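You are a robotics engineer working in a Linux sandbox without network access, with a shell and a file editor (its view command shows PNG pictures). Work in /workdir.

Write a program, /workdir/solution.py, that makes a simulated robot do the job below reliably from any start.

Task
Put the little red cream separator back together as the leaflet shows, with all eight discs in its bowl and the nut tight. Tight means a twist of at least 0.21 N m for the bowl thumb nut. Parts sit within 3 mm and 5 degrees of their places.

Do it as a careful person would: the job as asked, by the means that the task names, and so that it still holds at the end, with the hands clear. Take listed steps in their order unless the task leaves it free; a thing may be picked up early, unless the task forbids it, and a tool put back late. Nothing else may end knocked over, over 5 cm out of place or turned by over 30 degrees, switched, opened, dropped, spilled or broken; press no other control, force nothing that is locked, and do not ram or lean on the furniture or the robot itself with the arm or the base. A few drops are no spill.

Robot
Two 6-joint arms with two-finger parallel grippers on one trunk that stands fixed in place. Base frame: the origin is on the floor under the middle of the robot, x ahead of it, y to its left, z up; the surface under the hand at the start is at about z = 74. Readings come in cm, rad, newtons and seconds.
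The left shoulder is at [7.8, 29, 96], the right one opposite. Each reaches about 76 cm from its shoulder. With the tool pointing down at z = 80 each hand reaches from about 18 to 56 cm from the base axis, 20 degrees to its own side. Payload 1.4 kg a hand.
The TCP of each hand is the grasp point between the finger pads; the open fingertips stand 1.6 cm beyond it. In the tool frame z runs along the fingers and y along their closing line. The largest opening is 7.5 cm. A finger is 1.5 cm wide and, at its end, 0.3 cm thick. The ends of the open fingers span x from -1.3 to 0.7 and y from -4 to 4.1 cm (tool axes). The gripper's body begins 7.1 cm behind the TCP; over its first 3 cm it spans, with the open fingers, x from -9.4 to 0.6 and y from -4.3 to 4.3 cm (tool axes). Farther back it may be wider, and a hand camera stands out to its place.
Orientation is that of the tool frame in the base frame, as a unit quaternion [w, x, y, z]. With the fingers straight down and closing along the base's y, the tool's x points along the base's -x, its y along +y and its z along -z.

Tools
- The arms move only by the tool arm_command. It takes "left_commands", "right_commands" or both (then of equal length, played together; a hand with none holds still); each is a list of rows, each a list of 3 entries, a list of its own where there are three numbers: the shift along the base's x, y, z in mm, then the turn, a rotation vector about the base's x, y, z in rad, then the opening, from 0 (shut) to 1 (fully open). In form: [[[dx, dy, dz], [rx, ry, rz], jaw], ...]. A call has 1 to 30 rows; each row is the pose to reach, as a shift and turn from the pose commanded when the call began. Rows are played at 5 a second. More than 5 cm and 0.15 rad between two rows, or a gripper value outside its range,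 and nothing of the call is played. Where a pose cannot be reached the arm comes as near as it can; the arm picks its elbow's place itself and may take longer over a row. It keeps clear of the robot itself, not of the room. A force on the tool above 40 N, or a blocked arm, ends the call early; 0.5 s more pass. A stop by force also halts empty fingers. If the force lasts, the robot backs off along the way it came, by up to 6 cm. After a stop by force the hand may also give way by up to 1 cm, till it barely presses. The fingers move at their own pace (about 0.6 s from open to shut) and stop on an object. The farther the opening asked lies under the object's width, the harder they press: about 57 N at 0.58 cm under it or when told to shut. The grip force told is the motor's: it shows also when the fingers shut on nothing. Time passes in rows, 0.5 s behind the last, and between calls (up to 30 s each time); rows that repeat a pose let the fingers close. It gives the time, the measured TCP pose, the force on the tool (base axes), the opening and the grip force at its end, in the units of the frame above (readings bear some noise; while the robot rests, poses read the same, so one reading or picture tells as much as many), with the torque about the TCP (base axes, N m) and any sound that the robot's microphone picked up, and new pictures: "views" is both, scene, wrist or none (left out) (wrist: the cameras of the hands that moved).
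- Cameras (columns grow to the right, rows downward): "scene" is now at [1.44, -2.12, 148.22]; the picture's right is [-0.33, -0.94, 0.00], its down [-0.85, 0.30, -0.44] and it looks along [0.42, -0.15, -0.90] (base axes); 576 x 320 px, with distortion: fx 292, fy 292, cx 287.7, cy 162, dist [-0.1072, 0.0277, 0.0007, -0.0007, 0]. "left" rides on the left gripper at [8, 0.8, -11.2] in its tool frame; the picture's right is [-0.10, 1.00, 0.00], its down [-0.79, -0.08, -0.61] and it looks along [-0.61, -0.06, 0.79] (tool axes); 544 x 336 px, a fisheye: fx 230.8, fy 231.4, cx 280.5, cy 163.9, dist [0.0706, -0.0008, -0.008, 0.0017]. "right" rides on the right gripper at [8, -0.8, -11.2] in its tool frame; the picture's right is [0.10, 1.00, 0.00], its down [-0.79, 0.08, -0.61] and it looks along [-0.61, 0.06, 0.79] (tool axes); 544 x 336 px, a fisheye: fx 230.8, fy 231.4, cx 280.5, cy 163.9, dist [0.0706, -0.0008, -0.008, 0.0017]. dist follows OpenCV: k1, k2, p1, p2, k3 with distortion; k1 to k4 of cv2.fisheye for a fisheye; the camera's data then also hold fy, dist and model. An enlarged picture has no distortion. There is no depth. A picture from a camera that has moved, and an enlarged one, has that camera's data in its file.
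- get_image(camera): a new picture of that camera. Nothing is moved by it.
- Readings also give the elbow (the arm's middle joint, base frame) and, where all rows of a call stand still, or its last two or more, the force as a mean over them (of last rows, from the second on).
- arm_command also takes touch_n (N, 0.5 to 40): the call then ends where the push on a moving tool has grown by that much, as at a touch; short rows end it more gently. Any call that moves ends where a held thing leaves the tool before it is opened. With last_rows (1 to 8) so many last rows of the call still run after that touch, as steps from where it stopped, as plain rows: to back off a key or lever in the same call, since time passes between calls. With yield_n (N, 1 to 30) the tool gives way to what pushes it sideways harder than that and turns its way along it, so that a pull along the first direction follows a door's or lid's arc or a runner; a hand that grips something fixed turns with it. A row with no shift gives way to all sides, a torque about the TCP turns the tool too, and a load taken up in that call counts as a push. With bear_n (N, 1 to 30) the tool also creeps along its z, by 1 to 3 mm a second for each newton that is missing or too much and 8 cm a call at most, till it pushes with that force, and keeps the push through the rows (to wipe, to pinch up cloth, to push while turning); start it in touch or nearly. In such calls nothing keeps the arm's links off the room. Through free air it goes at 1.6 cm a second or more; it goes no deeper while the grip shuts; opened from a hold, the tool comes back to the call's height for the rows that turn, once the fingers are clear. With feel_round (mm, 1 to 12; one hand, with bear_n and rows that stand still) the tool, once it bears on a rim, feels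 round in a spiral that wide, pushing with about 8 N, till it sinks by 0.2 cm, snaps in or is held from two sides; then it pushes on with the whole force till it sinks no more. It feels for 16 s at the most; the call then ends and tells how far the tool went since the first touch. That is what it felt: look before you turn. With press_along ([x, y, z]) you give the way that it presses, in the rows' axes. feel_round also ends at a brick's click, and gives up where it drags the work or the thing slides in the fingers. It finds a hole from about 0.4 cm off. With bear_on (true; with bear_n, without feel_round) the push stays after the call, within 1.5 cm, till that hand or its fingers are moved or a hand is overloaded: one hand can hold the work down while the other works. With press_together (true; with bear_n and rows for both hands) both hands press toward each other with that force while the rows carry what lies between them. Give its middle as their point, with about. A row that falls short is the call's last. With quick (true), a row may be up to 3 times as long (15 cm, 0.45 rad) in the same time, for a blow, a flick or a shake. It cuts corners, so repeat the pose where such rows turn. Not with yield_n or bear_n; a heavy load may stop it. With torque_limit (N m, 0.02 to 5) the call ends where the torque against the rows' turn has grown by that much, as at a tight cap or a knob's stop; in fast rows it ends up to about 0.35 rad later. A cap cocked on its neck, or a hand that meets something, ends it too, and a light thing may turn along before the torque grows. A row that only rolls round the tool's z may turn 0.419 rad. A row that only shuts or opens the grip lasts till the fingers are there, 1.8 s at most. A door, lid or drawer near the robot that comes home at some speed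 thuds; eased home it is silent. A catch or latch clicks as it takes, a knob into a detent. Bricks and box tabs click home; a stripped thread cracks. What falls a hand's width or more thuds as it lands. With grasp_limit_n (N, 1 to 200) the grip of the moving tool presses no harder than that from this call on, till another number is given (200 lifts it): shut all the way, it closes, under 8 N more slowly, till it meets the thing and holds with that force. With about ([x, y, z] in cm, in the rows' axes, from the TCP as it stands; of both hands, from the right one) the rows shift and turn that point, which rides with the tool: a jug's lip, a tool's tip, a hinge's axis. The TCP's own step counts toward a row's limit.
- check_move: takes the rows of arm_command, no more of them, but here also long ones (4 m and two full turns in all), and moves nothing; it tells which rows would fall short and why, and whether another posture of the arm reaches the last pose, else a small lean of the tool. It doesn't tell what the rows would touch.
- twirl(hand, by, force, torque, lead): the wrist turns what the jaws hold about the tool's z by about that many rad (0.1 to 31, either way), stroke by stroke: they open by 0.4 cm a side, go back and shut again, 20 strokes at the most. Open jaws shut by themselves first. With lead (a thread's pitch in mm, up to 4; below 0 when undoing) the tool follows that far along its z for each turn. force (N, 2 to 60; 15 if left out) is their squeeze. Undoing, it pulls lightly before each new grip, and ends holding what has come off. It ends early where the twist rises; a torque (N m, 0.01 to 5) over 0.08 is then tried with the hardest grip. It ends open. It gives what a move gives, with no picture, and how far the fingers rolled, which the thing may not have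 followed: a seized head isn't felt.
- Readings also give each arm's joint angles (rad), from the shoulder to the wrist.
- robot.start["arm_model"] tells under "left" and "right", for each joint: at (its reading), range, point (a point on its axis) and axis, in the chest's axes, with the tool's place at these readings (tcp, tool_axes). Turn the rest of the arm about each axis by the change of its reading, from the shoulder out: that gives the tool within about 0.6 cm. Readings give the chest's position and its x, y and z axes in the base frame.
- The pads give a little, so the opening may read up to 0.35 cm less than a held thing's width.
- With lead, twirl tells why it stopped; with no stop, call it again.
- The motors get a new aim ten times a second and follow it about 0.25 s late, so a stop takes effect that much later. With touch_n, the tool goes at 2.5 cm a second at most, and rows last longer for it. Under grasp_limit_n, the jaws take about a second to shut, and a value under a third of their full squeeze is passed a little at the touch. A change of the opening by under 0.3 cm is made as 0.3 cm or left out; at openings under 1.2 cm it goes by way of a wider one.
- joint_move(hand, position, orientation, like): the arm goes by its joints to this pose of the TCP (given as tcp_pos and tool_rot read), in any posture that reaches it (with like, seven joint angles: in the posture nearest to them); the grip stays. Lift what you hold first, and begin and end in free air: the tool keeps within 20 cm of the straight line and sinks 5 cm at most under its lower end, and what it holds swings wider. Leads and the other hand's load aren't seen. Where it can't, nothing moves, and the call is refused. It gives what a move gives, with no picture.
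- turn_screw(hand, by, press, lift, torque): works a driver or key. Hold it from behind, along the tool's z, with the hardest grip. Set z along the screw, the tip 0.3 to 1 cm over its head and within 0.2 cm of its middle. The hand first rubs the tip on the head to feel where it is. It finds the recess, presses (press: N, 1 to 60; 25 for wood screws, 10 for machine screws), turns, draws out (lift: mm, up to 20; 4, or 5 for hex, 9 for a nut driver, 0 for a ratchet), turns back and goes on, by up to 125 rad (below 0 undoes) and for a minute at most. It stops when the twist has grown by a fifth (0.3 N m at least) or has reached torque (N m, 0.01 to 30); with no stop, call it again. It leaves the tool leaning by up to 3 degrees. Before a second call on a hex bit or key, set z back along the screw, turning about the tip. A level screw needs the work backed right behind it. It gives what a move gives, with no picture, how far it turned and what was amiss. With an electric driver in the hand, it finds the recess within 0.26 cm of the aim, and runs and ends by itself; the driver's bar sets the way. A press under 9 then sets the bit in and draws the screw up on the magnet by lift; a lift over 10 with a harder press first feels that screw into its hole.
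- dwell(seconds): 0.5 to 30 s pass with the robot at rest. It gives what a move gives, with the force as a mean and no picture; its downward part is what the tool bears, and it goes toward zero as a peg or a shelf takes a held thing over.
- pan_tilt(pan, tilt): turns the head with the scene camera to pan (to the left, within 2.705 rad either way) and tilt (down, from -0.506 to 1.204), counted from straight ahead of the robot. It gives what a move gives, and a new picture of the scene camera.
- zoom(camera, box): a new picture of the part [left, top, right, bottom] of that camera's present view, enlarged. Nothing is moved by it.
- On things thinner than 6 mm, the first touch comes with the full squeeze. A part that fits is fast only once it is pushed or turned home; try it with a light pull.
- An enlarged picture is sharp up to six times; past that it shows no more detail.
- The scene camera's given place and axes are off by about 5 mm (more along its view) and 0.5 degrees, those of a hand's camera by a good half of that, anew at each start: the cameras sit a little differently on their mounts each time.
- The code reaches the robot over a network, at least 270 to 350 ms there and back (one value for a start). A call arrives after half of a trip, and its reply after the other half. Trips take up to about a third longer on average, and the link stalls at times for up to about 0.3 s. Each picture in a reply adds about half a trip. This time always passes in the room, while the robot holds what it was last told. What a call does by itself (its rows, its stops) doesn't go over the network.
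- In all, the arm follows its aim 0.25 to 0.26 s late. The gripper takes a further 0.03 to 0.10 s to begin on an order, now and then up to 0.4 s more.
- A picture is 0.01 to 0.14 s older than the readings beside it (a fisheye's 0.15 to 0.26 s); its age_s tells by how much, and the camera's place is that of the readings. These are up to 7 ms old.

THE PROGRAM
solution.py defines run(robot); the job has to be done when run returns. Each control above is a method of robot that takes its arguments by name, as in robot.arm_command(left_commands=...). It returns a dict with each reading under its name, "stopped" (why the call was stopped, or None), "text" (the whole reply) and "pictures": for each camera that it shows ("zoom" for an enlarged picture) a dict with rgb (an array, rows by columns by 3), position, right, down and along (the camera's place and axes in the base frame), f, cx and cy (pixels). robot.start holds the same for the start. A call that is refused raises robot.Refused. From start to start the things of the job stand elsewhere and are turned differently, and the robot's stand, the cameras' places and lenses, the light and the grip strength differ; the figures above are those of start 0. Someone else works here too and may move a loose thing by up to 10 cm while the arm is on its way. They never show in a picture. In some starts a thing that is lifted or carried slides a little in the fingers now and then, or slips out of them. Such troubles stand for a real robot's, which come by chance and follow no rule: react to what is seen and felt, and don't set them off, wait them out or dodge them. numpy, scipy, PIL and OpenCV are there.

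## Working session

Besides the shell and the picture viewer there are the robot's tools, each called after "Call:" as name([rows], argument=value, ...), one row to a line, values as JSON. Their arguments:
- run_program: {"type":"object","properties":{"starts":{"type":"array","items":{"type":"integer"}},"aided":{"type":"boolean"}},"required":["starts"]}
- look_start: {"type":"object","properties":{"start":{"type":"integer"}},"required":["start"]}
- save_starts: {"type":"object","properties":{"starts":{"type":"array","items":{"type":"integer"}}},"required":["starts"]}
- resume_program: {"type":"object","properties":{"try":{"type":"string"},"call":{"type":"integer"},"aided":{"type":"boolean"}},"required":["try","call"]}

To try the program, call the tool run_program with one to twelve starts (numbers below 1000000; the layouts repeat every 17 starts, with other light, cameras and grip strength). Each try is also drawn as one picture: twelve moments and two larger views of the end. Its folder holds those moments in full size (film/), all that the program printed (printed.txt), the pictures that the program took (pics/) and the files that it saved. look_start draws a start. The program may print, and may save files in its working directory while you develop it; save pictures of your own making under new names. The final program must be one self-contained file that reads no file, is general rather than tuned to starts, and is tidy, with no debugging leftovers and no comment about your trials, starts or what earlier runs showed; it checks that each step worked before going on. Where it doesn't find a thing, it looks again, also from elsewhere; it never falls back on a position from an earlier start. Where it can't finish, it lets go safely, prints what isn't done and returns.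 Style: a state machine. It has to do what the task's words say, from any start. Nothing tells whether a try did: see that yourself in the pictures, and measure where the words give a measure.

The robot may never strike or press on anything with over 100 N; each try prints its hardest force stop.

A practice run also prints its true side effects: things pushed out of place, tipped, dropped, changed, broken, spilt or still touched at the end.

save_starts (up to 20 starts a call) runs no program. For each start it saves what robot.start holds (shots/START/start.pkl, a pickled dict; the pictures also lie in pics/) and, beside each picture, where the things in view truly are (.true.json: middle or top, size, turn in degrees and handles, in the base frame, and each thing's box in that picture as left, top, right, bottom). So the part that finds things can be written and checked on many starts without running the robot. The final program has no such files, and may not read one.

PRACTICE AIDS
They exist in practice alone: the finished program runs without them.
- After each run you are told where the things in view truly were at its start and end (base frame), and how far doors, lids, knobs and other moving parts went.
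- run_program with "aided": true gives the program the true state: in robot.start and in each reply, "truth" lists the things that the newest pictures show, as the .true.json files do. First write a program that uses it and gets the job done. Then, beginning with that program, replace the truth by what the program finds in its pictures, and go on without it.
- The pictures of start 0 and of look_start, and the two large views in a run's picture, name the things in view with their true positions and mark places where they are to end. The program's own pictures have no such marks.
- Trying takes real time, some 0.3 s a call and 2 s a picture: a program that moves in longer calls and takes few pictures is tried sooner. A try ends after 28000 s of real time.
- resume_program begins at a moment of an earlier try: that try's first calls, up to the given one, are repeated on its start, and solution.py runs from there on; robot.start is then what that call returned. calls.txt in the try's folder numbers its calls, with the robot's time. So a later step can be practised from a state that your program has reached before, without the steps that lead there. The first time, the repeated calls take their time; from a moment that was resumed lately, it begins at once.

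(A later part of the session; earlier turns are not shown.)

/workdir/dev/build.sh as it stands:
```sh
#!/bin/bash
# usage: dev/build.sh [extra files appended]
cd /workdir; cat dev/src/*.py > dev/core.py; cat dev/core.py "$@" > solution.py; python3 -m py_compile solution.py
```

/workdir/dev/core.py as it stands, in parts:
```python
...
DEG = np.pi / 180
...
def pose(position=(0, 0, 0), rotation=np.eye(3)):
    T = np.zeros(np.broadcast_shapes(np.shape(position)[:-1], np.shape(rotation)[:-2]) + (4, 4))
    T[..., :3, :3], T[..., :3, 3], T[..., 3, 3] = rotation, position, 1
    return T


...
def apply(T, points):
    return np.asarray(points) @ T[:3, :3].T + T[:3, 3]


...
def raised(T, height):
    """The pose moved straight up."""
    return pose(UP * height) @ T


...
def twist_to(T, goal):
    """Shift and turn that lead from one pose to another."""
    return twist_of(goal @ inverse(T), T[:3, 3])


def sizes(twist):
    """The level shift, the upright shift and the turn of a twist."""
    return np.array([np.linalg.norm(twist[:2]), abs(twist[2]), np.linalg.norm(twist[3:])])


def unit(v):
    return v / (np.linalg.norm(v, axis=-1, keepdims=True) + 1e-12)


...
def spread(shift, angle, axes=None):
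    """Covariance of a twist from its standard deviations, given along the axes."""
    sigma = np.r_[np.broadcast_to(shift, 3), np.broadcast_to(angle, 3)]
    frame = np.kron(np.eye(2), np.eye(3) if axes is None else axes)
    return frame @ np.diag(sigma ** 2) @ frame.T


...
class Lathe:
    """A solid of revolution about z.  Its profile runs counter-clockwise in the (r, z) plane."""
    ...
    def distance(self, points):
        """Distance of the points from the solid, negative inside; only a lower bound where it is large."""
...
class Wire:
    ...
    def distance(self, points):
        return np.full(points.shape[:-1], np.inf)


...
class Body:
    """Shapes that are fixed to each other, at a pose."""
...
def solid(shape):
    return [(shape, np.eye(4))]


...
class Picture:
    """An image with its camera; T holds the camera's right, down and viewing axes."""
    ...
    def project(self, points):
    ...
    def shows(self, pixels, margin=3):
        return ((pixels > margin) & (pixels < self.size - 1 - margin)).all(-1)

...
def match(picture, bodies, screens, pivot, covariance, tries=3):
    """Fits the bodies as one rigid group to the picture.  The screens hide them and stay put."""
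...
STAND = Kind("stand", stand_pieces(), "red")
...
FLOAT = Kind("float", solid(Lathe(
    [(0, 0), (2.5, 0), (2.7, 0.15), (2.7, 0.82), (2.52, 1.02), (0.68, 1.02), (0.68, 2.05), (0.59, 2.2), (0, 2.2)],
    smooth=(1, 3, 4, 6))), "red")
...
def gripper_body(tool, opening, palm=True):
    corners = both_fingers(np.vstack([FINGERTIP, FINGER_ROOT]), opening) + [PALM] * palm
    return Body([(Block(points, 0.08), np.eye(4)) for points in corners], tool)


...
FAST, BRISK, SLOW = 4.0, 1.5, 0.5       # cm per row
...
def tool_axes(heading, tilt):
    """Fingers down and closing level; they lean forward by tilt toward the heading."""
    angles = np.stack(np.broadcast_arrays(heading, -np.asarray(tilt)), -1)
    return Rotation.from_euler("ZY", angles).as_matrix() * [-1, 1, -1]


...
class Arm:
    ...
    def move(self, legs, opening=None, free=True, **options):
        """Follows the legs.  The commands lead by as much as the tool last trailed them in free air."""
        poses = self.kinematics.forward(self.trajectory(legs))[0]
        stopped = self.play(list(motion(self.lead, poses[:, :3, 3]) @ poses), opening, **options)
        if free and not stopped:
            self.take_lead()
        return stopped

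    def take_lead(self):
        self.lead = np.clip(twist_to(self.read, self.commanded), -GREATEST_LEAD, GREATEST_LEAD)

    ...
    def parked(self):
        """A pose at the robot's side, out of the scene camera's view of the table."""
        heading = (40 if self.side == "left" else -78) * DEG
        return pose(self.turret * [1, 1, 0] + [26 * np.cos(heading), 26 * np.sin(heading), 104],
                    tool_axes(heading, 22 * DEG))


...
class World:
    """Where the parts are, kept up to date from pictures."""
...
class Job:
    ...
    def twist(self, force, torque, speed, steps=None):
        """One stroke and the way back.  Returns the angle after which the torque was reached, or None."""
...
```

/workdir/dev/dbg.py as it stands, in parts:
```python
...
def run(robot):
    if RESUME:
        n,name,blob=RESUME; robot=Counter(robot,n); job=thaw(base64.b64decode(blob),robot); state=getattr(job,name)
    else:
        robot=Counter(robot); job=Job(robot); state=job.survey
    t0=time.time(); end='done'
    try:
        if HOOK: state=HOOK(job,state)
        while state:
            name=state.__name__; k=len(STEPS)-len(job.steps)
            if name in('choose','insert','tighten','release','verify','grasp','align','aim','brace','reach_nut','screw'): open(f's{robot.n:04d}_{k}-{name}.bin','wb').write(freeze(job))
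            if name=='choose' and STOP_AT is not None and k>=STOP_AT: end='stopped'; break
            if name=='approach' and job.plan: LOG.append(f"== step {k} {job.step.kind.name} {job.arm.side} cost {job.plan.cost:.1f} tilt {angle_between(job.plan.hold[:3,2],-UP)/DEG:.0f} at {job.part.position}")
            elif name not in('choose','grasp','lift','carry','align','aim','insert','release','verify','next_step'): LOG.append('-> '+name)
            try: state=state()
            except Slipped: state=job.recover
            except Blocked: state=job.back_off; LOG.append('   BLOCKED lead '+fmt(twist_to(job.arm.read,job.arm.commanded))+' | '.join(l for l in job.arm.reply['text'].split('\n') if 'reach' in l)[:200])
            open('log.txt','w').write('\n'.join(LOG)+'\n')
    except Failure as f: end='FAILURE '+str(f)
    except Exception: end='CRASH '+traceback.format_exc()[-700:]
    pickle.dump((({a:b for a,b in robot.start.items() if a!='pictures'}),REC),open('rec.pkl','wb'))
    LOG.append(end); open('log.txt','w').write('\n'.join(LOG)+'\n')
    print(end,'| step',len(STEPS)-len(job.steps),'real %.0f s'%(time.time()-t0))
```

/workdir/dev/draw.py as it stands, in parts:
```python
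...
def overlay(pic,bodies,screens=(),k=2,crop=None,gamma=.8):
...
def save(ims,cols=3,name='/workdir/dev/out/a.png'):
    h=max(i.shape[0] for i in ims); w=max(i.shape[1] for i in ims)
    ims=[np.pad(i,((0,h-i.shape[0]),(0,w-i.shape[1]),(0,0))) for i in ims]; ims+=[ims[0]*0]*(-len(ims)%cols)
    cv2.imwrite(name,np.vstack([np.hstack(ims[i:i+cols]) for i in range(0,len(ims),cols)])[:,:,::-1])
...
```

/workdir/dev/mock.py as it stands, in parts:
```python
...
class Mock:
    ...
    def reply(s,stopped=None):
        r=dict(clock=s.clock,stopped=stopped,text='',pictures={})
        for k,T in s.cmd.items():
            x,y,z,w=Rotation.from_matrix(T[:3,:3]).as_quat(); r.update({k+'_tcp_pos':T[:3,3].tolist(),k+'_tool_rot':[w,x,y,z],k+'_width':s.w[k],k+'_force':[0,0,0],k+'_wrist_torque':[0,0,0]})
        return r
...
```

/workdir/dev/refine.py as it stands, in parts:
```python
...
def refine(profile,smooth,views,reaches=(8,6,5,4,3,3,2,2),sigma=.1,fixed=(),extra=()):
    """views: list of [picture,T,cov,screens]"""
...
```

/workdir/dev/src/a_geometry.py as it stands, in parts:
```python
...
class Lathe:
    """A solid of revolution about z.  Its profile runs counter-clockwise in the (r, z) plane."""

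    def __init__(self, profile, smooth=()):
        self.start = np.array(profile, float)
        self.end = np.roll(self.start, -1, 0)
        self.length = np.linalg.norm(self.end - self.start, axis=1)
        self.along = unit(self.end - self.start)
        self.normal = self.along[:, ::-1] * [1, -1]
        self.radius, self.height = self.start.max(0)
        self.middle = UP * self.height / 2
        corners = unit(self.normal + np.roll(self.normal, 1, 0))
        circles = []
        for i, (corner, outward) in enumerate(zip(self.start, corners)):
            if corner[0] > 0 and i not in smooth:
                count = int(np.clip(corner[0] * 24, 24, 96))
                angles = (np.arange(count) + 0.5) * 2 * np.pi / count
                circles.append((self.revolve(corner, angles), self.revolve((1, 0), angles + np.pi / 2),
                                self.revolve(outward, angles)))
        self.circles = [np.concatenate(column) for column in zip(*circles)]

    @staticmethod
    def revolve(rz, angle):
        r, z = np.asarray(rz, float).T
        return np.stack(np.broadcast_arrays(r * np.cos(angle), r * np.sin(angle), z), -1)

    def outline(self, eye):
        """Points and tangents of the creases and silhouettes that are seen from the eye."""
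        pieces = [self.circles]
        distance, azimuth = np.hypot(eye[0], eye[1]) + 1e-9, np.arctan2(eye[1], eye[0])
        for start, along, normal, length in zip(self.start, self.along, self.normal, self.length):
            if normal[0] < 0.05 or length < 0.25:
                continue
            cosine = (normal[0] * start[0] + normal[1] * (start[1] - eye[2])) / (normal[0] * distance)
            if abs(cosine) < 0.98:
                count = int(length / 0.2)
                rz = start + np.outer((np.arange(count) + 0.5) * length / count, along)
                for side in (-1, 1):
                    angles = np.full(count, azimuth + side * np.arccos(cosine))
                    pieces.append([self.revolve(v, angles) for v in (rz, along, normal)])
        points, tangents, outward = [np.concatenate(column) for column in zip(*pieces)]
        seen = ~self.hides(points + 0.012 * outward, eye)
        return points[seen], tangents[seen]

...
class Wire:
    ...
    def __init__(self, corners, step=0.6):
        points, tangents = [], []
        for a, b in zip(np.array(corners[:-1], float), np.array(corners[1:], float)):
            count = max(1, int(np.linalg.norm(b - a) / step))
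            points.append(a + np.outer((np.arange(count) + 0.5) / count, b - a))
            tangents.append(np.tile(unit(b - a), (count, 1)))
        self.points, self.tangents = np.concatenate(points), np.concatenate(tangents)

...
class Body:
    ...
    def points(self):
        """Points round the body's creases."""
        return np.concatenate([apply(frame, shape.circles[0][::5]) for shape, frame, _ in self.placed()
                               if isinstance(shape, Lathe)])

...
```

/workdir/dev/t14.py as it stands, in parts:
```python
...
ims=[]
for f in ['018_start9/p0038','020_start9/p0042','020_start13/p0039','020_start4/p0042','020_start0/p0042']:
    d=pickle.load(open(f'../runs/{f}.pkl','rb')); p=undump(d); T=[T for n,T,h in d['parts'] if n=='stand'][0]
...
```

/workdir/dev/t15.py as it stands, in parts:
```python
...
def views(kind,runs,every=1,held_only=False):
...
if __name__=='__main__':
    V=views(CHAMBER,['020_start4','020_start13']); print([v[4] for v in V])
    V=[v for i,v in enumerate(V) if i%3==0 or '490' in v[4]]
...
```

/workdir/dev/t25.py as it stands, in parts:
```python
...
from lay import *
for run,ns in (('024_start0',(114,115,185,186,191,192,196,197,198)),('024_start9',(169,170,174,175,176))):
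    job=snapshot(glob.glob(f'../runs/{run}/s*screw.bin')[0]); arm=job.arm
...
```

View /workdir/dev/out/a.png

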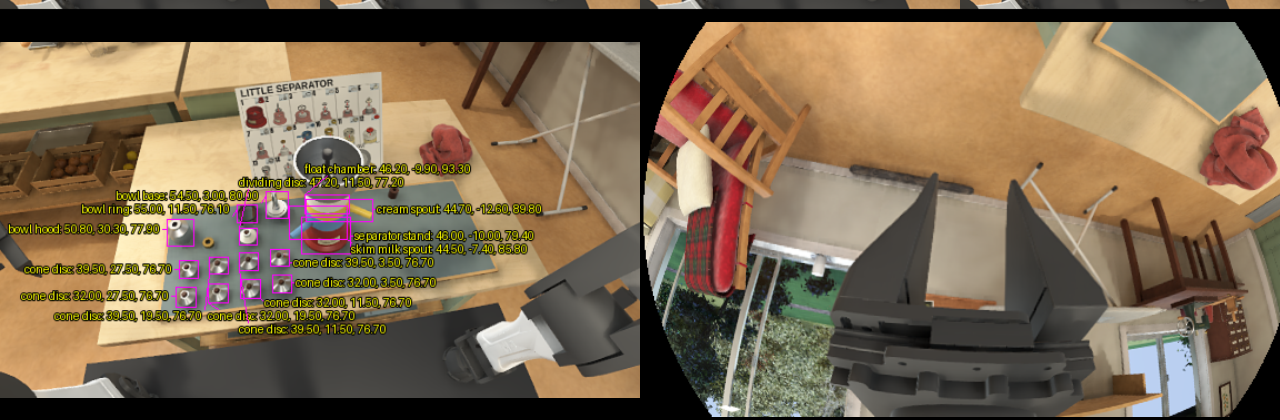

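```bash
cd /workdir
cat > dev/x8.py <<'E'
def run(robot):
    t=robot.start['truth']
    if isinstance(t,dict): t=sum([v if isinstance(v,list) else [v] for v in t.values()],[])
    st=np.array([x for x in t if 'stand' in x['name']][0]['centre']); w=World(robot)
    for a in w.arms: a.move([(a.parked(),False,FAST)])
    arm=w.arms[0 if abs(st[1]+10)<1 and st[0]<43 or abs(st[1]+5)<1 and st[0]<47 else 1]
    way=st-arm.turret; rng=np.random.default_rng(1); out={}
    def hop(goal,tol,tries,h):
        for k in range(tries+1):
            arm.take_lead(); miss=twist_to(arm.tool,goal)
            if k==tries or np.all(sizes(miss)<(*tol,1*DEG)): return k
            arm.move([(raised(goal,h),True,.7),(goal,True,.7)],free=False)
    def direct(goal,tol,tries,h):
        for k in range(tries+1):
            arm.take_lead(); miss=twist_to(arm.tool,goal)
            if k==tries or np.all(sizes(miss)<(*tol,1*DEG)): return k
            arm.move([(pose(0.03*unit(miss[:3]))@goal,True,SLOW)],free=False)
    for i in range(7):
        aim=pose((*(st[:2]+rng.normal(0,.5,2)),90.5),tool_axes(np.arctan2(way[1],way[0])+rng.normal(0,.3),(15 if st[0]<48 else 30)*DEG)); off=np.r_[rng.normal(0,.12,2),0]
        for name,f,h in (('direct',direct,0),('hop1.2',hop,1.2),('hop2',hop,2.2)):
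            arm.move([(pose((*rng.normal(0,1.5,2),4.5))@aim,False,FAST),(raised(aim,3),True,BRISK),(aim,True,1.0)])
            g=pose(off)@aim; k=f(g,(.07,.35),3,h); m1=twist_to(g,arm.tool)
            low=raised(g,-1.8); arm.move([(low,True,SLOW)],free=False); m2=twist_to(low,arm.tool)
            out.setdefault(name,[]).append((k,np.linalg.norm(m1[:2]),np.linalg.norm(m2[:2]),m2[2]))
    print(arm.side,st[:2])
    for n,v in out.items():
        v=np.array(v); print(n,'k%.1f'%v[:,0].mean(),'settled',(100*v[:,1]).round().astype(int),'down',(100*v[:,2]).round().astype(int),'z',(100*v[:,3]).round().astype(int))
E
dev/build.sh dev/x8.py
```

```text
(no output)
```

Call:
run_program(starts=[3,0,4,16], aided=true)

```text
start 3: the program ran to its end; ended at 192 s after 78 calls; force stops 0; side effects: none; picture: runs/025_start3/film.png
truly, at the start (base frame, cm): separator stand middle [40.0, -17.5, 79.4], turned -89.0 degrees; bowl base middle [48.3, -4.4, 80.0], turned -89.0 degrees; bowl ring middle [48.7, 4.1, 76.1], turned -89.0 degrees; cone disc middle [25.8, -4.2, 76.7], turned -89.0 degrees; cone disc middle [25.7, 3.8, 76.7], turned -89.0 degrees; cone disc middle [25.6, 11.8, 76.7], turned -89.0 degrees; cone disc middle [25.5, 19.8, 76.7], turned -89.0 degrees; cone disc middle [33.3, -4.1, 76.7], turned -89.0 degrees; cone disc middle [33.2, 3.9, 76.7], turned -89.0 degrees; cone disc middle [33.1, 11.9, 76.7], turned -89.0 degrees; cone disc middle [33.0, 19.9, 76.7], turned -89.0 degrees; dividing disc middle [40.9, 4.0, 77.2], turned -89.0 degrees; bowl hood middle [54.4, 20.7, 77.8], turned -180.0 degrees; skim milk spout middle [27.7, -35.7, 77.5], turned -89.0 degrees; cream spout middle [39.7, -35.5, 77.0], turned -89.0 degrees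; float chamber middle [27.5, -56.8, 77.0], turned -104.0 degrees
truly, at the end (base frame, cm): separator stand middle [40.0, -17.5, 79.4], turned -89.0 degrees; bowl base middle [48.3, -4.4, 80.0], turned -89.0 degrees; bowl ring middle [48.7, 4.1, 76.1], turned -89.0 degrees; cone disc middle [25.8, -4.2, 76.7], turned -89.0 degrees; cone disc middle [25.7, 3.8, 76.7], turned -89.0 degrees; cone disc middle [25.6, 11.8, 76.7], turned -89.0 degrees; cone disc middle [25.5, 19.8, 76.7], turned -89.0 degrees; cone disc middle [33.3, -4.1, 76.7], turned -89.0 degrees; cone disc middle [33.2, 3.9, 76.7], turned -89.0 degrees; cone disc middle [33.1, 11.9, 76.7], turned -89.0 degrees; cone disc middle [33.0, 19.9, 76.7], turned -89.0 degrees; dividing disc middle [40.9, 4.0, 77.2], turned -89.0 degrees; bowl hood middle [54.4, 20.7, 77.8], turned -180.0 degrees; skim milk spout middle [27.7, -35.7, 77.5], turned -89.0 degrees; cream spout middle [39.7, -35.5, 77.0], turned -89.0 degrees; float chamber middle [27.5, -56.8, 77.0], turned -104.0 degrees
right [ 40.  -17.5]
direct k2.1 settled [ 6  6  3  3  4  4 13] down [ 3  3  3 10 20 15 16] z [-6 24 36 17 48 36 27]
hop1.2 k1.3 settled [4 6 6 4 2 7 3] down [ 3 10  2  3  2  2  7] z [ 19  -4  -6   1   0  -6 -13]
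hop2 k1.4 settled [6 3 5 2 5 8 3] down [ 6  6  6 15  3  8  4] z [  0 -10   0  -1  -4   5   3]

start 0: the program ran to its end; ended at 265 s after 107 calls; force stops 2, the hardest at 40 N; side effects: none; picture: runs/025_start0/film.png
truly, at the start (base frame, cm): separator stand middle [41.0, -10.0, 79.4], turned -90.0 degrees; bowl base middle [49.5, 3.0, 80.0], turned -90.0 degrees; bowl ring middle [50.0, 11.5, 76.1], turned -90.0 degrees; cone disc middle [27.0, 3.5, 76.7], turned -90.0 degrees; cone disc middle [27.0, 11.5, 76.7], turned -90.0 degrees; cone disc middle [27.0, 19.5, 76.7], turned -90.0 degrees; cone disc middle [27.0, 27.5, 76.7], turned -90.0 degrees; cone disc middle [34.5, 3.5, 76.7], turned -90.0 degrees; cone disc middle [34.5, 11.5, 76.7], turned -90.0 degrees; cone disc middle [34.5, 19.5, 76.7], turned -90.0 degrees; cone disc middle [34.5, 27.5, 76.7], turned -90.0 degrees; dividing disc middle [42.2, 11.5, 77.2], turned -90.0 degrees; bowl hood middle [48.5, 29.8, 77.9], turned -52.0 degrees; skim milk spout middle [28.5, -28.0, 77.5], turned -90.0 degrees; cream spout middle [40.5, -28.0, 77.0], turned -90.0 degrees; float chamber middle [25.1, -46.7, 77.0], turned -132.0 degrees
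truly, at the end (base frame, cm): separator stand middle [40.8, -13.2, 79.4], turned -67.0 degrees; bowl base middle [49.5, 3.0, 80.0], turned -90.0 degrees; bowl ring middle [50.0, 11.5, 76.1], turned -90.0 degrees; cone disc middle [27.0, 3.5, 76.7], turned -90.0 degrees; cone disc middle [27.0, 11.5, 76.7], turned -90.0 degrees; cone disc middle [27.0, 19.5, 76.7], turned -90.0 degrees; cone disc middle [27.0, 27.5, 76.7], turned -90.0 degrees; cone disc middle [34.5, 3.5, 76.7], turned -90.0 degrees; cone disc middle [34.5, 11.5, 76.7], turned -90.0 degrees; cone disc middle [34.5, 19.5, 76.7], turned -90.0 degrees; cone disc middle [34.5, 27.5, 76.7], turned -90.0 degrees; dividing disc middle [42.2, 11.5, 77.2], turned -90.0 degrees; bowl hood middle [48.5, 29.8, 77.9], turned -52.0 degrees; skim milk spout middle [28.5, -28.1, 77.5], turned -90.0 degrees; cream spout middle [40.5, -28.2, 77.0], turned -90.0 degrees; float chamber middle [25.1, -46.7, 77.0], turned -132.0 degrees
left [ 41. -10.]
direct k3.0 settled [299 444 430 511 291 396 330] down [283 350 423 304 492  41 344] z [-305 -256 -426 -238 -455    3 -440]
hop1.2 k3.0 settled [484 375 488 407 361 347 401] down [335 385 381 483 405 156 337] z [-312 -303 -467 -354 -400  -30 -396]
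hop2 k3.0 settled [483 491 450 469 420 167 424] down [417 457 419 456 394 212 277] z [-303 -347 -420 -357 -441  -60 -423]

start 4: the program ran to its end; ended at 188 s after 73 calls; force stops 0; side effects: none; picture: runs/025_start4/film.png
truly, at the start (base frame, cm): separator stand middle [46.0, -10.0, 79.4], turned -90.0 degrees; bowl base middle [54.5, 3.0, 80.0], turned -90.0 degrees; bowl ring middle [55.0, 11.5, 76.1], turned -90.0 degrees; cone disc middle [32.0, 3.5, 76.7], turned -90.0 degrees; cone disc middle [32.0, 11.5, 76.7], turned -90.0 degrees; cone disc middle [32.0, 19.5, 76.7], turned -90.0 degrees; cone disc middle [32.0, 27.5, 76.7], turned -90.0 degrees; cone disc middle [39.5, 3.5, 76.7], turned -90.0 degrees; cone disc middle [39.5, 11.5, 76.7], turned -90.0 degrees; cone disc middle [39.5, 19.5, 76.7], turned -90.0 degrees; cone disc middle [39.5, 27.5, 76.7], turned -90.0 degrees; dividing disc middle [47.2, 11.5, 77.2], turned -90.0 degrees; bowl hood middle [50.8, 30.3, 77.9], turned -15.0 degrees; skim milk spout middle [33.5, -28.1, 77.5], turned -90.0 degrees; cream spout middle [45.5, -28.1, 77.0], turned -90.0 degrees; float chamber middle [31.8, -47.6, 77.0], turned -5.0 degrees
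truly, at the end (base frame, cm): separator stand middle [46.0, -10.0, 79.4], turned -90.0 degrees; bowl base middle [54.5, 3.0, 80.0], turned -90.0 degrees; bowl ring middle [55.0, 11.5, 76.1], turned -90.0 degrees; cone disc middle [32.0, 3.5, 76.7], turned -90.0 degrees; cone disc middle [32.0, 11.5, 76.7], turned -90.0 degrees; cone disc middle [32.0, 19.5, 76.7], turned -90.0 degrees; cone disc middle [32.0, 27.5, 76.7], turned -90.0 degrees; cone disc middle [39.5, 3.5, 76.7], turned -90.0 degrees; cone disc middle [39.5, 11.5, 76.7], turned -90.0 degrees; cone disc middle [39.5, 19.5, 76.7], turned -90.0 degrees; cone disc middle [39.5, 27.5, 76.7], turned -90.0 degrees; dividing disc middle [47.2, 11.5, 77.2], turned -90.0 degrees; bowl hood middle [50.8, 30.3, 77.9], turned -15.0 degrees; skim milk spout middle [33.5, -28.1, 77.5], turned -90.0 degrees; cream spout middle [45.5, -28.1, 77.0], turned -90.0 degrees; float chamber middle [31.8, -47.6, 77.0], turned -5.0 degrees
right [ 46. -10.]
direct k0.9 settled [6 2 6 2 4 2 6] down [ 3  6 12  3  4  8 12] z [10 -2 36 15  7 47 -5]
hop1.2 k1.7 settled [5 8 5 9 9 3 2] down [3 4 6 3 5 2 6] z [39 27 43 33 13 -2 24]
hop2 k1.6 settled [3 4 4 5 5 4 5] down [5 2 2 8 4 3 6] z [20  1  7  9 11 21  2]

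start 16: the program ran to its end; ended at 215 s after 87 calls; force stops 0; side effects: none; picture: runs/025_start16/film.png
truly, at the start (base frame, cm): separator stand middle [51.0, -5.0, 79.4], turned -90.0 degrees; bowl base middle [55.2, 7.8, 79.8], turned -126.0 degrees; bowl ring middle [60.0, 16.5, 76.1], turned -90.0 degrees; cone disc middle [37.0, 8.5, 76.7], turned -90.0 degrees; cone disc middle [37.0, 16.5, 76.7], turned -90.0 degrees; cone disc middle [37.0, 24.5, 76.7], turned -90.0 degrees; cone disc middle [37.0, 32.5, 76.7], turned -90.0 degrees; cone disc middle [44.5, 8.5, 76.7], turned -90.0 degrees; cone disc middle [44.5, 16.5, 76.7], turned -90.0 degrees; cone disc middle [44.5, 24.5, 76.7], turned -90.0 degrees; cone disc middle [44.5, 32.5, 76.7], turned -90.0 degrees; dividing disc middle [52.2, 16.5, 77.2], turned -90.0 degrees; bowl hood middle [65.9, 28.6, 77.8], turned -150.0 degrees; skim milk spout middle [38.5, -23.0, 77.5], turned -90.0 degrees; cream spout middle [50.5, -23.0, 77.0], turned -90.0 degrees; float chamber middle [36.2, -42.8, 77.0], turned -25.0 degrees
truly, at the end (base frame, cm): separator stand middle [51.0, -5.0, 79.4], turned -90.0 degrees; bowl base middle [55.2, 7.8, 79.8], turned -126.0 degrees; bowl ring middle [60.0, 16.5, 76.1], turned -90.0 degrees; cone disc middle [37.0, 8.5, 76.7], turned -90.0 degrees; cone disc middle [37.0, 16.5, 76.7], turned -90.0 degrees; cone disc middle [37.0, 24.5, 76.7], turned -90.0 degrees; cone disc middle [37.0, 32.5, 76.7], turned -90.0 degrees; cone disc middle [44.5, 8.5, 76.7], turned -90.0 degrees; cone disc middle [44.5, 16.5, 76.7], turned -90.0 degrees; cone disc middle [44.5, 24.5, 76.7], turned -90.0 degrees; cone disc middle [44.5, 32.5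, 76.7], turned -90.0 degrees; dividing disc middle [52.2, 16.5, 77.2], turned -90.0 degrees; bowl hood middle [65.9, 28.6, 77.8], turned -150.0 degrees; skim milk spout middle [38.5, -23.0, 77.5], turned -90.0 degrees; cream spout middle [50.5, -23.0, 77.0], turned -90.0 degrees; float chamber middle [36.2, -42.8, 77.0], turned -25.0 degrees
right [51. -5.]
direct k1.9 settled [7 2 9 5 2 4 6] down [ 9  6 12 13  5 13  6] z [-1 33 25 70 74 59 42]
hop1.2 k2.0 settled [ 5  7  5  6 12  7 13] down [7 5 8 5 7 5 7] z [41 -4 25 21  1 40 11]
hop2 k2.1 settled [ 6  8  9  6 11  2  3] down [ 3  4  5  3 10  7  4] z [-5 27 13 18 19  4 25]
```

```bash
cd /workdir; head -14 runs/025_start0/calls.txt | cut -c1-330; grep -n -i "stop\|reach" runs/025_start0/calls.txt | cut -c1-300 | head; ls runs/025_start0
```

```text
1 3.8 s arm_command
2 9.3 s arm_command
3 15.4 s arm_command
4 17.5 s arm_command
5 20.1 s arm_command
6 21.8 s arm_command
7 23.5 s arm_command
8 26.6 s arm_command
9 28.5 s arm_command
10 32.1 s arm_command
11 34.1 s arm_command
12 36.2 s arm_command
13 39.1 s arm_command
14 42.3 s arm_command
calls.txt
film
film.png
pics
printed.txt
solution.py
```

View /workdir/runs/025_start0/film.png

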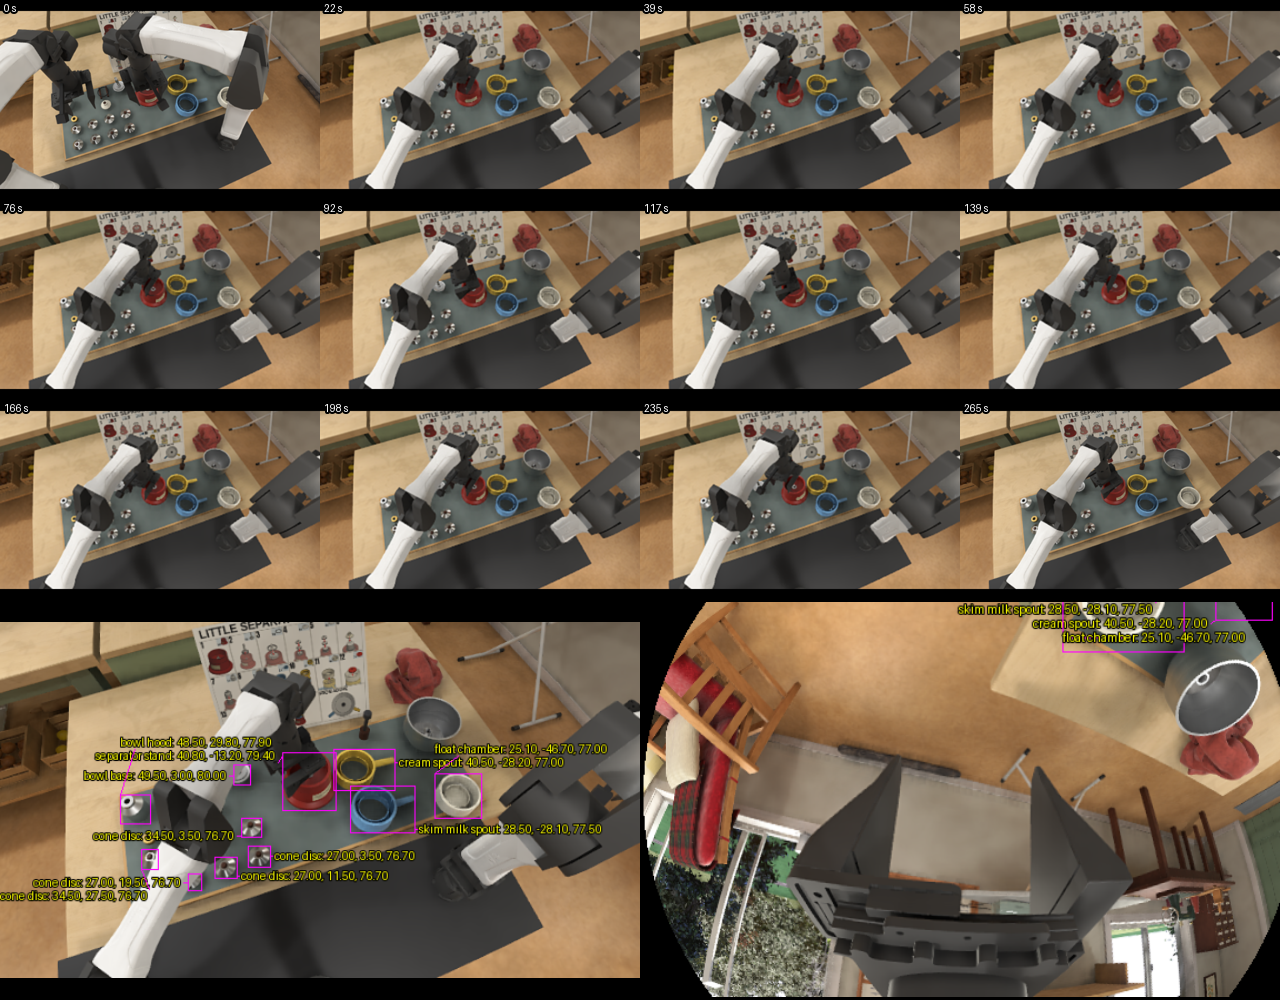

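```bash
cd /workdir
cat > dev/x9.py <<'E'
def run(robot):
    st=np.array([41,-10,79.4]); w=World(robot)
    def show(a,n): print(n,'cmd-read',twist_to(a.read,a.commanded).round(2),a.read[:3,3],a.reply[a.side+'_force'],[l for l in a.reply['text'].split('\n') if ':' not in l[:22] or 'stop' in l])
    for a in w.arms: a.move([(a.parked(),False,FAST)]); show(a,'park')
    arm=w.arms[0]; way=st-arm.turret; rng=np.random.default_rng(1)
    aim=pose((*(st[:2]+rng.normal(0,.5,2)),90.5),tool_axes(np.arctan2(way[1],way[0])+rng.normal(0,.3),15*DEG)); off=np.r_[rng.normal(0,.12,2),0]
    old=arm.take_readings
    def tr(r): old(r); show(arm,'call')
    arm.take_readings=tr
    arm.move([(pose((*rng.normal(0,1.5,2),4.5))@aim,False,FAST),(raised(aim,3),True,BRISK),(aim,True,1.0)]); show(arm,'end')
    for i in range(2): arm.move([(aim,True,SLOW)]); show(arm,'end')
E
dev/build.sh dev/x9.py
```

```text
(no output)
```

Call:
run_program(starts=[0])

```text
start 0: the program ran to its end; ended at 22 s after 5 calls; force stops 0; side effects: skimmer stand is still touched; picture: runs/026_start0/film.png
truly, at the start (base frame, cm): separator stand middle [41.0, -10.0, 79.4], turned -90.0 degrees; bowl base middle [49.5, 3.0, 80.0], turned -90.0 degrees; bowl ring middle [50.0, 11.5, 76.1], turned -90.0 degrees; cone disc middle [27.0, 3.5, 76.7], turned -90.0 degrees; cone disc middle [27.0, 11.5, 76.7], turned -90.0 degrees; cone disc middle [27.0, 19.5, 76.7], turned -90.0 degrees; cone disc middle [27.0, 27.5, 76.7], turned -90.0 degrees; cone disc middle [34.5, 3.5, 76.7], turned -90.0 degrees; cone disc middle [34.5, 11.5, 76.7], turned -90.0 degrees; cone disc middle [34.5, 19.5, 76.7], turned -90.0 degrees; cone disc middle [34.5, 27.5, 76.7], turned -90.0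 degrees; dividing disc middle [42.2, 11.5, 77.2], turned -90.0 degrees; bowl hood middle [48.5, 29.8, 77.9], turned -52.0 degrees; skim milk spout middle [28.5, -28.0, 77.5], turned -90.0 degrees; cream spout middle [40.5, -28.0, 77.0], turned -90.0 degrees; float chamber middle [25.1, -46.7, 77.0], turned -132.0 degrees
truly, at the end (base frame, cm): separator stand middle [41.0, -10.0, 79.4], turned -90.0 degrees; bowl base middle [49.5, 3.0, 80.0], turned -90.0 degrees; bowl ring middle [50.0, 11.5, 76.1], turned -90.0 degrees; cone disc middle [27.0, 3.5, 76.7], turned -90.0 degrees; cone disc middle [27.0, 11.5, 76.7], turned -90.0 degrees; cone disc middle [27.0, 19.5, 76.7], turned -90.0 degrees; cone disc middle [27.0, 27.5, 76.7], turned -90.0 degrees; cone disc middle [34.5, 3.5, 76.7], turned -90.0 degrees; cone disc middle [34.5, 11.5, 76.7], turned -90.0 degrees; cone disc middle [34.5, 19.5, 76.7], turned -90.0 degrees; cone disc middle [34.5, 27.5, 76.7], turned -90.0 degrees; dividing disc middle [42.2, 11.5, 77.2], turned -90.0 degrees; bowl hood middle [48.5, 29.8, 77.9], turned -52.0 degrees; skim milk spout middle [28.5, -28.0, 77.5], turned -90.0 degrees; cream spout middle [40.5, -28.0, 77.0], turned -90.0 degrees; float chamber middle [25.1, -46.7, 77.0], turned -132.0 degrees
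park cmd-read [-0.11  0.02  0.05  0.   -0.    0.  ] [ 26.    46.74 103.95] [1.9, 0.0, 1.2] ["left joints allow a turn about the tool's z of: [2.094, -2.094]"]
park cmd-read [-0.03  0.06 -0.03 -0.   -0.    0.  ] [ 11.39 -55.49 104.03] [2.5, -3.3, 3.8] ["right joints allow a turn about the tool's z of: [2.094, -2.094]"]
call cmd-read [-1.273e+01  5.328e+01  1.767e+01 -3.000e-02 -3.100e-01  1.440e+00] [38.62 -6.52 86.33] [-3.3, 3.4, -0.8] ["left joints allow a turn about the tool's z of: [2.094, -1.92]"]
end cmd-read [ 0.   -0.2  -0.21  0.    0.    0.  ] [38.62 -6.52 86.33] [-3.3, 3.4, -0.8] ["left joints allow a turn about the tool's z of: [2.094, -1.92]"]
call cmd-read [-0.87  1.2   0.44  0.04  0.02  0.01] [39.49 -7.92 85.68] [-1.0, 0.5, 0.3] ["left joints allow a turn about the tool's z of: [2.094, -1.92]"]
end cmd-read [-0.9   0.9   0.18  0.04  0.03  0.  ] [39.49 -7.92 85.68] [-1.0, 0.5, 0.3] ["left joints allow a turn about the tool's z of: [2.094, -1.92]"]
call cmd-read [-0.62  0.27  0.18  0.02  0.02 -0.02] [39.21 -7.29 85.68] [-0.4, 1.0, -2.9] ["left joints allow a turn about the tool's z of: [2.094, -1.92]"]
end cmd-read [-1.45  1.36  0.64  0.05  0.05 -0.02] [39.21 -7.29 85.68] [-0.4, 1.0, -2.9] ["left joints allow a turn about the tool's z of: [2.094, -1.92]"]
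```

```bash
cd /workdir
cd dev; cat > t27.py <<'E'
from t15 import *
V=views(FLOAT,['024_start4','024_start6','024_start14','024_start16']); print(len(V))
V=[v for v in V if np.linalg.norm(v[1][:3,3]-v[0].eye)<19][:22]; print([v[4][4:] for v in V])
for v in V: v[2]=spread(.3,2*DEG)
prof=[(0, 0), (2.5, 0), (2.7, 0.15), (2.7, 0.82), (2.52, 1.02), (0.68, 1.02), (0.68, 2.05), (0.59, 2.2), (0, 2.2)]
for sm in ((1,3,4,6),(1,3,6),(1,4,6),(1,4,7),(1,3,4,7)):
    P,Ts=refine(prof,sm,[v[:4] for v in V],fixed=[(1,1),(0,1)],sigma=.15,reaches=(6,5,4,3,3,2,2))
ims=[overlay(v[0],[Body(solid(Lathe(P,sm)),T)],v[3],k=2,crop=(apply(T,[0,0,1]),420)) for v,T in list(zip(V,Ts))[::4][:6]]
save(ims,3)
E
python3 t27.py
```

```text
45
['start4/p0060.pkl', 'start4/p0066.pkl', 'start4/p0068.pkl', 'start4/p0073.pkl', 'start6/p0066.pkl', 'start6/p0074.pkl', 'start6/p0076.pkl', 'start14/p0077.pkl', 'start14/p0084.pkl', 'start14/p0086.pkl', 'start16/p0063.pkl', 'start16/p0068.pkl', 'start16/p0074.pkl', 'start16/p0084.pkl', 'start16/p0090.pkl', 'start16/p0099.pkl', 'start16/p0107.pkl', 'start16/p0115.pkl', 'start16/p0121.pkl', 'start16/p0131.pkl', 'start16/p0138.pkl', 'start16/p0146.pkl']
(0.00,0.00|0.0/0) (2.50,0.00|0.0/0) (2.71,0.14|0.7/640) (2.71,0.84|0.0/0) (2.55,1.04|0.0/0) (0.67,1.00|0.5/236) (0.68,2.05|0.0/0) (0.59,2.24|0.4/474) (0.00,2.20|0.0/0)
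  support [0.65 0.62 0.58 0.63 0.74 0.65 0.64 0.76 0.7  0.7  0.48 0.52 0.55 0.6  0.57 0.59 0.61 0.49 0.57 0.58 0.66 0.61]
(0.00,0.00|0.0/0) (2.50,0.00|0.0/0) (2.71,0.12|0.7/635) (2.71,0.85|0.0/0) (2.56,1.03|0.6/1173) (0.67,1.00|0.5/237) (0.68,2.05|0.0/0) (0.60,2.24|0.4/463) (0.00,2.20|0.0/0)
  support [0.63 0.55 0.52 0.61 0.7  0.63 0.61 0.66 0.64 0.64 0.55 0.55 0.52 0.62 0.53 0.6  0.51 0.52 0.51 0.52 0.54 0.64]
(0.00,0.00|0.0/0) (2.50,0.00|0.0/0) (2.71,0.13|0.7/647) (2.69,0.88|0.6/1173) (2.52,1.02|0.0/0) (0.67,1.00|0.5/238) (0.68,2.05|0.0/0) (0.60,2.24|0.4/464) (0.00,2.20|0.0/0)
  support [0.58 0.57 0.58 0.59 0.64 0.6  0.59 0.72 0.65 0.67 0.39 0.56 0.5  0.6  0.48 0.59 0.51 0.53 0.49 0.61 0.57 0.59]
(0.00,0.00|0.0/0) (2.50,0.00|0.0/0) (2.71,0.11|0.7/645) (2.69,0.87|0.6/1139) (2.52,1.02|0.0/0) (0.67,0.98|0.5/239) (0.67,2.18|0.4/422) (0.59,2.20|0.0/0) (0.00,2.20|0.0/0)
  support [0.63 0.57 0.58 0.59 0.69 0.58 0.58 0.73 0.64 0.67 0.42 0.6  0.48 0.6  0.46 0.58 0.51 0.55 0.47 0.58 0.56 0.6 ]
(0.00,0.00|0.0/0) (2.50,0.00|0.0/0) (2.72,0.13|0.7/639) (2.71,0.83|0.0/0) (2.53,1.03|0.0/0) (0.67,0.99|0.5/237) (0.67,2.17|0.4/423) (0.59,2.20|0.0/0) (0.00,2.20|0.0/0)
  support [0.7  0.63 0.58 0.58 0.76 0.64 0.64 0.78 0.69 0.7  0.47 0.61 0.56 0.63 0.55 0.58 0.61 0.53 0.56 0.53 0.65 0.64]
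```

View /workdir/dev/out/a.png

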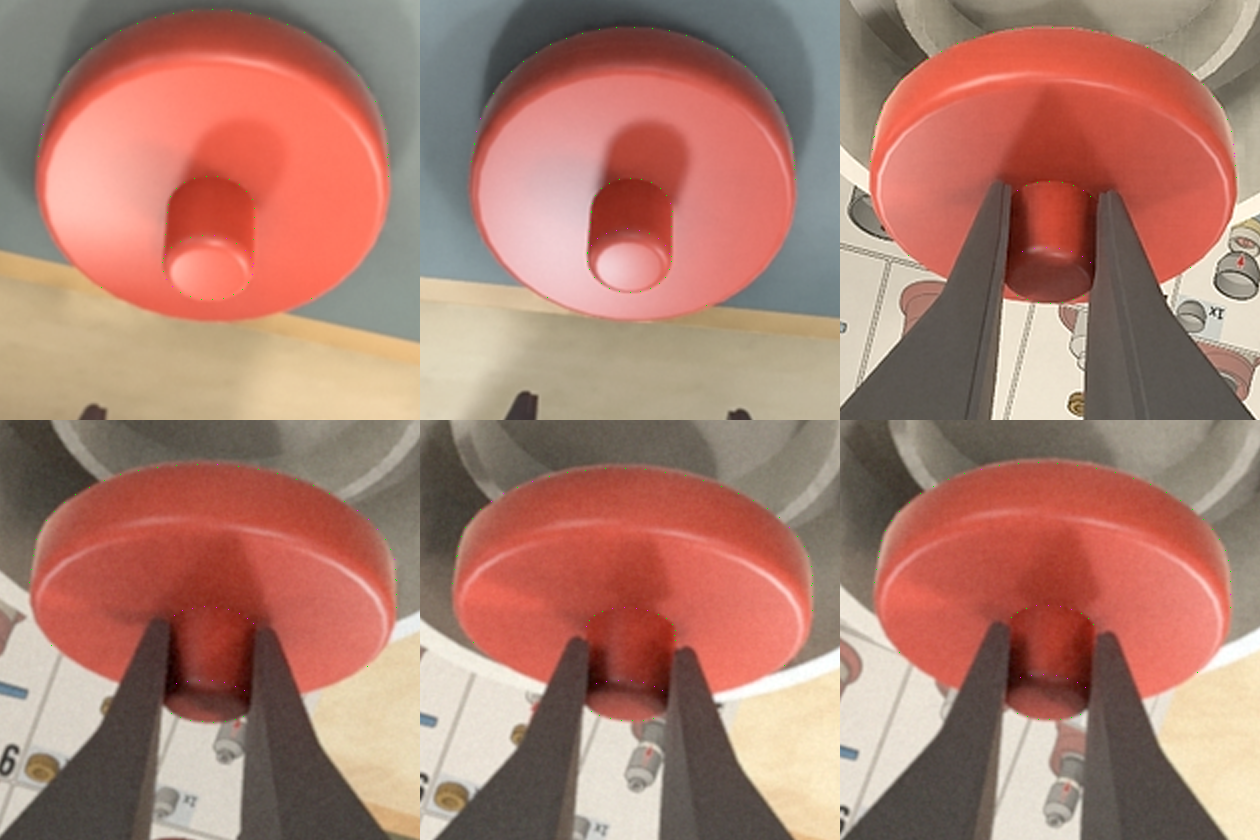

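```bash
cd /workdir/dev; python3 - <<'E'
import re
p='src/a_geometry.py'; s=open(p).read()
old=s[s.index("        corners = unit(self.normal + np.roll(self.normal, 1, 0))"):s.index("    @staticmethod\n    def revolve")]
new='''        circles = []
        for i, (corner, before, after) in enumerate(zip(self.start, np.roll(self.normal, 1, 0), self.normal)):
            count = int(np.clip(corner[0] * 24, 24, 96)) * (corner[0] > 0)
            angles = (np.arange(count) + 0.5) * 2 * np.pi / max(count, 1)
            circles.append((self.revolve(corner, angles), self.revolve((1, 0), angles + np.pi / 2),
                            self.revolve(before, angles), self.revolve(after, angles), np.full(count, i not in rounded)))
        self.circles = [np.concatenate(column) for column in zip(*circles)]

'''
s=s.replace(old,new).replace("def __init__(self, profile, smooth=()):","def __init__(self, profile, rounded=()):")
s=s.replace('''    """A solid of revolution about z.  Its profile runs counter-clockwise in the (r, z) plane."""
''','''    """A solid of revolution about z.  Its profile runs counter-clockwise in the (r, z) plane.

    Rounded corners of the profile show only where they form the silhouette.
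    """
''')
s=s.replace('''        pieces = [self.circles]
''','''        points, tangents, before, after, sharp = self.circles
        shown = sharp | (((eye - points) * before).sum(1) * ((eye - points) * after).sum(1) < 0)
        pieces = [(points[shown], tangents[shown], unit(before + after)[shown])]
''')
open('/tmp/a_geometry_new.py','w').write(s)
E
cat > t28.py <<'E'
import sys,glob,pickle,cv2
def load(new):
    g={'__name__':'m%d'%new}; import types; m=types.ModuleType(g['__name__']); sys.modules[m.__name__]=m
    src=''.join(open(f).read() for f in ['/tmp/a_geometry_new.py' if new else 'src/a_geometry.py']+sorted(glob.glob('src/*.py'))[1:])
    exec(src.replace('smooth=','rounded=') if new else src,m.__dict__); return m
M=[load(0),load(1)]; import numpy as np; res={}
fs=[f for r in ['020_start0','020_start13','020_start9','024_start4','024_start6','024_start14','024_start0','024_start11'] for f in sorted(glob.glob(f'../runs/{r}/p0*.pkl'))]
for f in fs[int(sys.argv[1])::5]:
    d=pickle.load(open(f,'rb'))
    if d['tool'] is None: continue
    rgb=cv2.imdecode(np.frombuffer(d['rgb'],np.uint8),1); parts=[(n,T) for n,T,h in d['parts']]+([d['held']] if d['held'] else [])
    for k,m in enumerate(M):
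        K={x.name:x for x in m.KINDS}
        p=m.Picture(dict(rgb=rgb,position=d['T'][:3,3],right=d['T'][:3,0],down=d['T'][:3,1],along=d['T'][:3,2],f=d['f'][0],fy=d['f'][1],cx=d['c'][0],cy=d['c'][1],model=d['lens'],dist=d['k']))
        B=[m.Body(K[n].pieces,T) for n,T in parts]; near=[i for i,b in enumerate(B) if np.linalg.norm(b.middle-p.eye)<32]
        for i in near:
            b=B[i]
            if np.linalg.norm(b.middle-p.eye)>23 or p.shows(p.project(b.points())).mean()<.7: continue
            fit=m.match(p,[b],[B[j] for j in near if j!=i]+[m.gripper_body(d['tool'],d['width'])],b.middle,m.spread(.15,1.5*m.DEG),0)
            res.setdefault(parts[i][0],{}).setdefault((f,i),[None,None])[k]=(fit.support,fit.count,np.linalg.norm(fit.twist[:3]))
for n,v in res.items():
    a=np.array([x for x in v.values() if None not in x and x[0][1]>60 and x[0][0]>.35])
    if len(a): print('%-16s %3d'%(n,len(a)),a[:,0].mean(0).round(3),a[:,1].mean(0).round(3))
E
OMP_NUM_THREADS=1 python3 t28.py 0 > /tmp/a0.txt 2>&1 & OMP_NUM_THREADS=1 python3 t28.py 2 > /tmp/a2.txt 2>&1; wait; sort /tmp/a0.txt /tmp/a2.txt
```

```text
bowl base         27 [6.93000e-01 1.79444e+02 2.80000e-02] [6.93000e-01 1.79444e+02 2.80000e-02]
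bowl base         29 [7.03000e-01 1.83828e+02 2.20000e-02] [7.03000e-01 1.83828e+02 2.20000e-02]
bowl hood         11 [7.51000e-01 1.77818e+02 1.10000e-01] [7.50000e-01 1.78364e+02 1.10000e-01]
bowl hood         13 [7.31000e-01 1.70846e+02 1.24000e-01] [7.31000e-01 1.70846e+02 1.24000e-01]
bowl ring         16 [6.64000e-01 1.25062e+02 3.20000e-02] [6.64000e-01 1.25062e+02 3.20000e-02]
bowl ring         19 [6.69000e-01 1.29474e+02 3.30000e-02] [6.69000e-01 1.29474e+02 3.30000e-02]
cone disc         21 [6.71000e-01 1.19381e+02 2.10000e-02] [6.50000e-01 1.25857e+02 2.30000e-02]
cone disc         23 [6.41000e-01 1.17261e+02 3.10000e-02] [6.17000e-01 1.24348e+02 3.40000e-02]
cream spout        7 [7.56000e-01 3.00714e+02 1.50000e-02] [7.22000e-01 3.12286e+02 1.60000e-02]
cream spout       11 [7.61000e-01 2.49909e+02 2.00000e-02] [7.21000e-01 2.60455e+02 2.00000e-02]
dividing disc      1 [5.27e-01 1.34e+02 5.00e-03] [5.27e-01 1.34e+02 5.00e-03]
dividing disc      1 [8.60e-01 1.19e+02 7.10e-02] [8.60e-01 1.19e+02 7.10e-02]
float              2 [ 0.693 74.5    0.095] [6.950e-01 1.055e+02 8.200e-02]
float              3 [6.1300e-01 6.4333e+01 1.4000e-02] [6.4900e-01 9.1333e+01 1.5000e-02]
float chamber      7 [6.84000e-01 3.38714e+02 1.80000e-02] [6.83000e-01 3.39857e+02 1.80000e-02]
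float chamber     10 [6.710e-01 3.482e+02 2.100e-02] [6.700e-01 3.491e+02 2.100e-02]
plug               3 [7.03000e-01 1.00667e+02 2.30000e-02] [6.78000e-01 1.08333e+02 3.70000e-02]
plug               3 [7.20000e-01 1.01333e+02 3.80000e-02] [7.01000e-01 1.09667e+02 7.40000e-02]
skim milk spout    7 [8.25000e-01 2.45286e+02 4.70000e-02] [8.22000e-01 2.47143e+02 4.70000e-02]
skim milk spout    8 [8.1300e-01 3.3025e+02 4.1000e-02] [8.03000e-01 3.36375e+02 4.10000e-02]
stand              5 [6.890e-01 3.022e+02 1.400e-02] [6.860e-01 3.062e+02 1.300e-02]
stand              9 [7.04000e-01 2.91111e+02 2.00000e-02] [6.99000e-01 2.95333e+02 1.90000e-02]
tank               3 [6.34000e-01 3.06667e+02 2.90000e-02] [6.12000e-01 3.27333e+02 2.30000e-02]
tank               4 [6.440e-01 2.905e+02 8.000e-02] [6.3100e-01 3.0675e+02 7.0000e-02]
thumb nut         10 [5.79e-01 8.43e+01 2.90e-02] [5.96e-01 9.13e+01 2.60e-02]
thumb nut         10 [5.81e-01 8.42e+01 3.30e-02] [6.03e-01 9.13e+01 2.80e-02]
```

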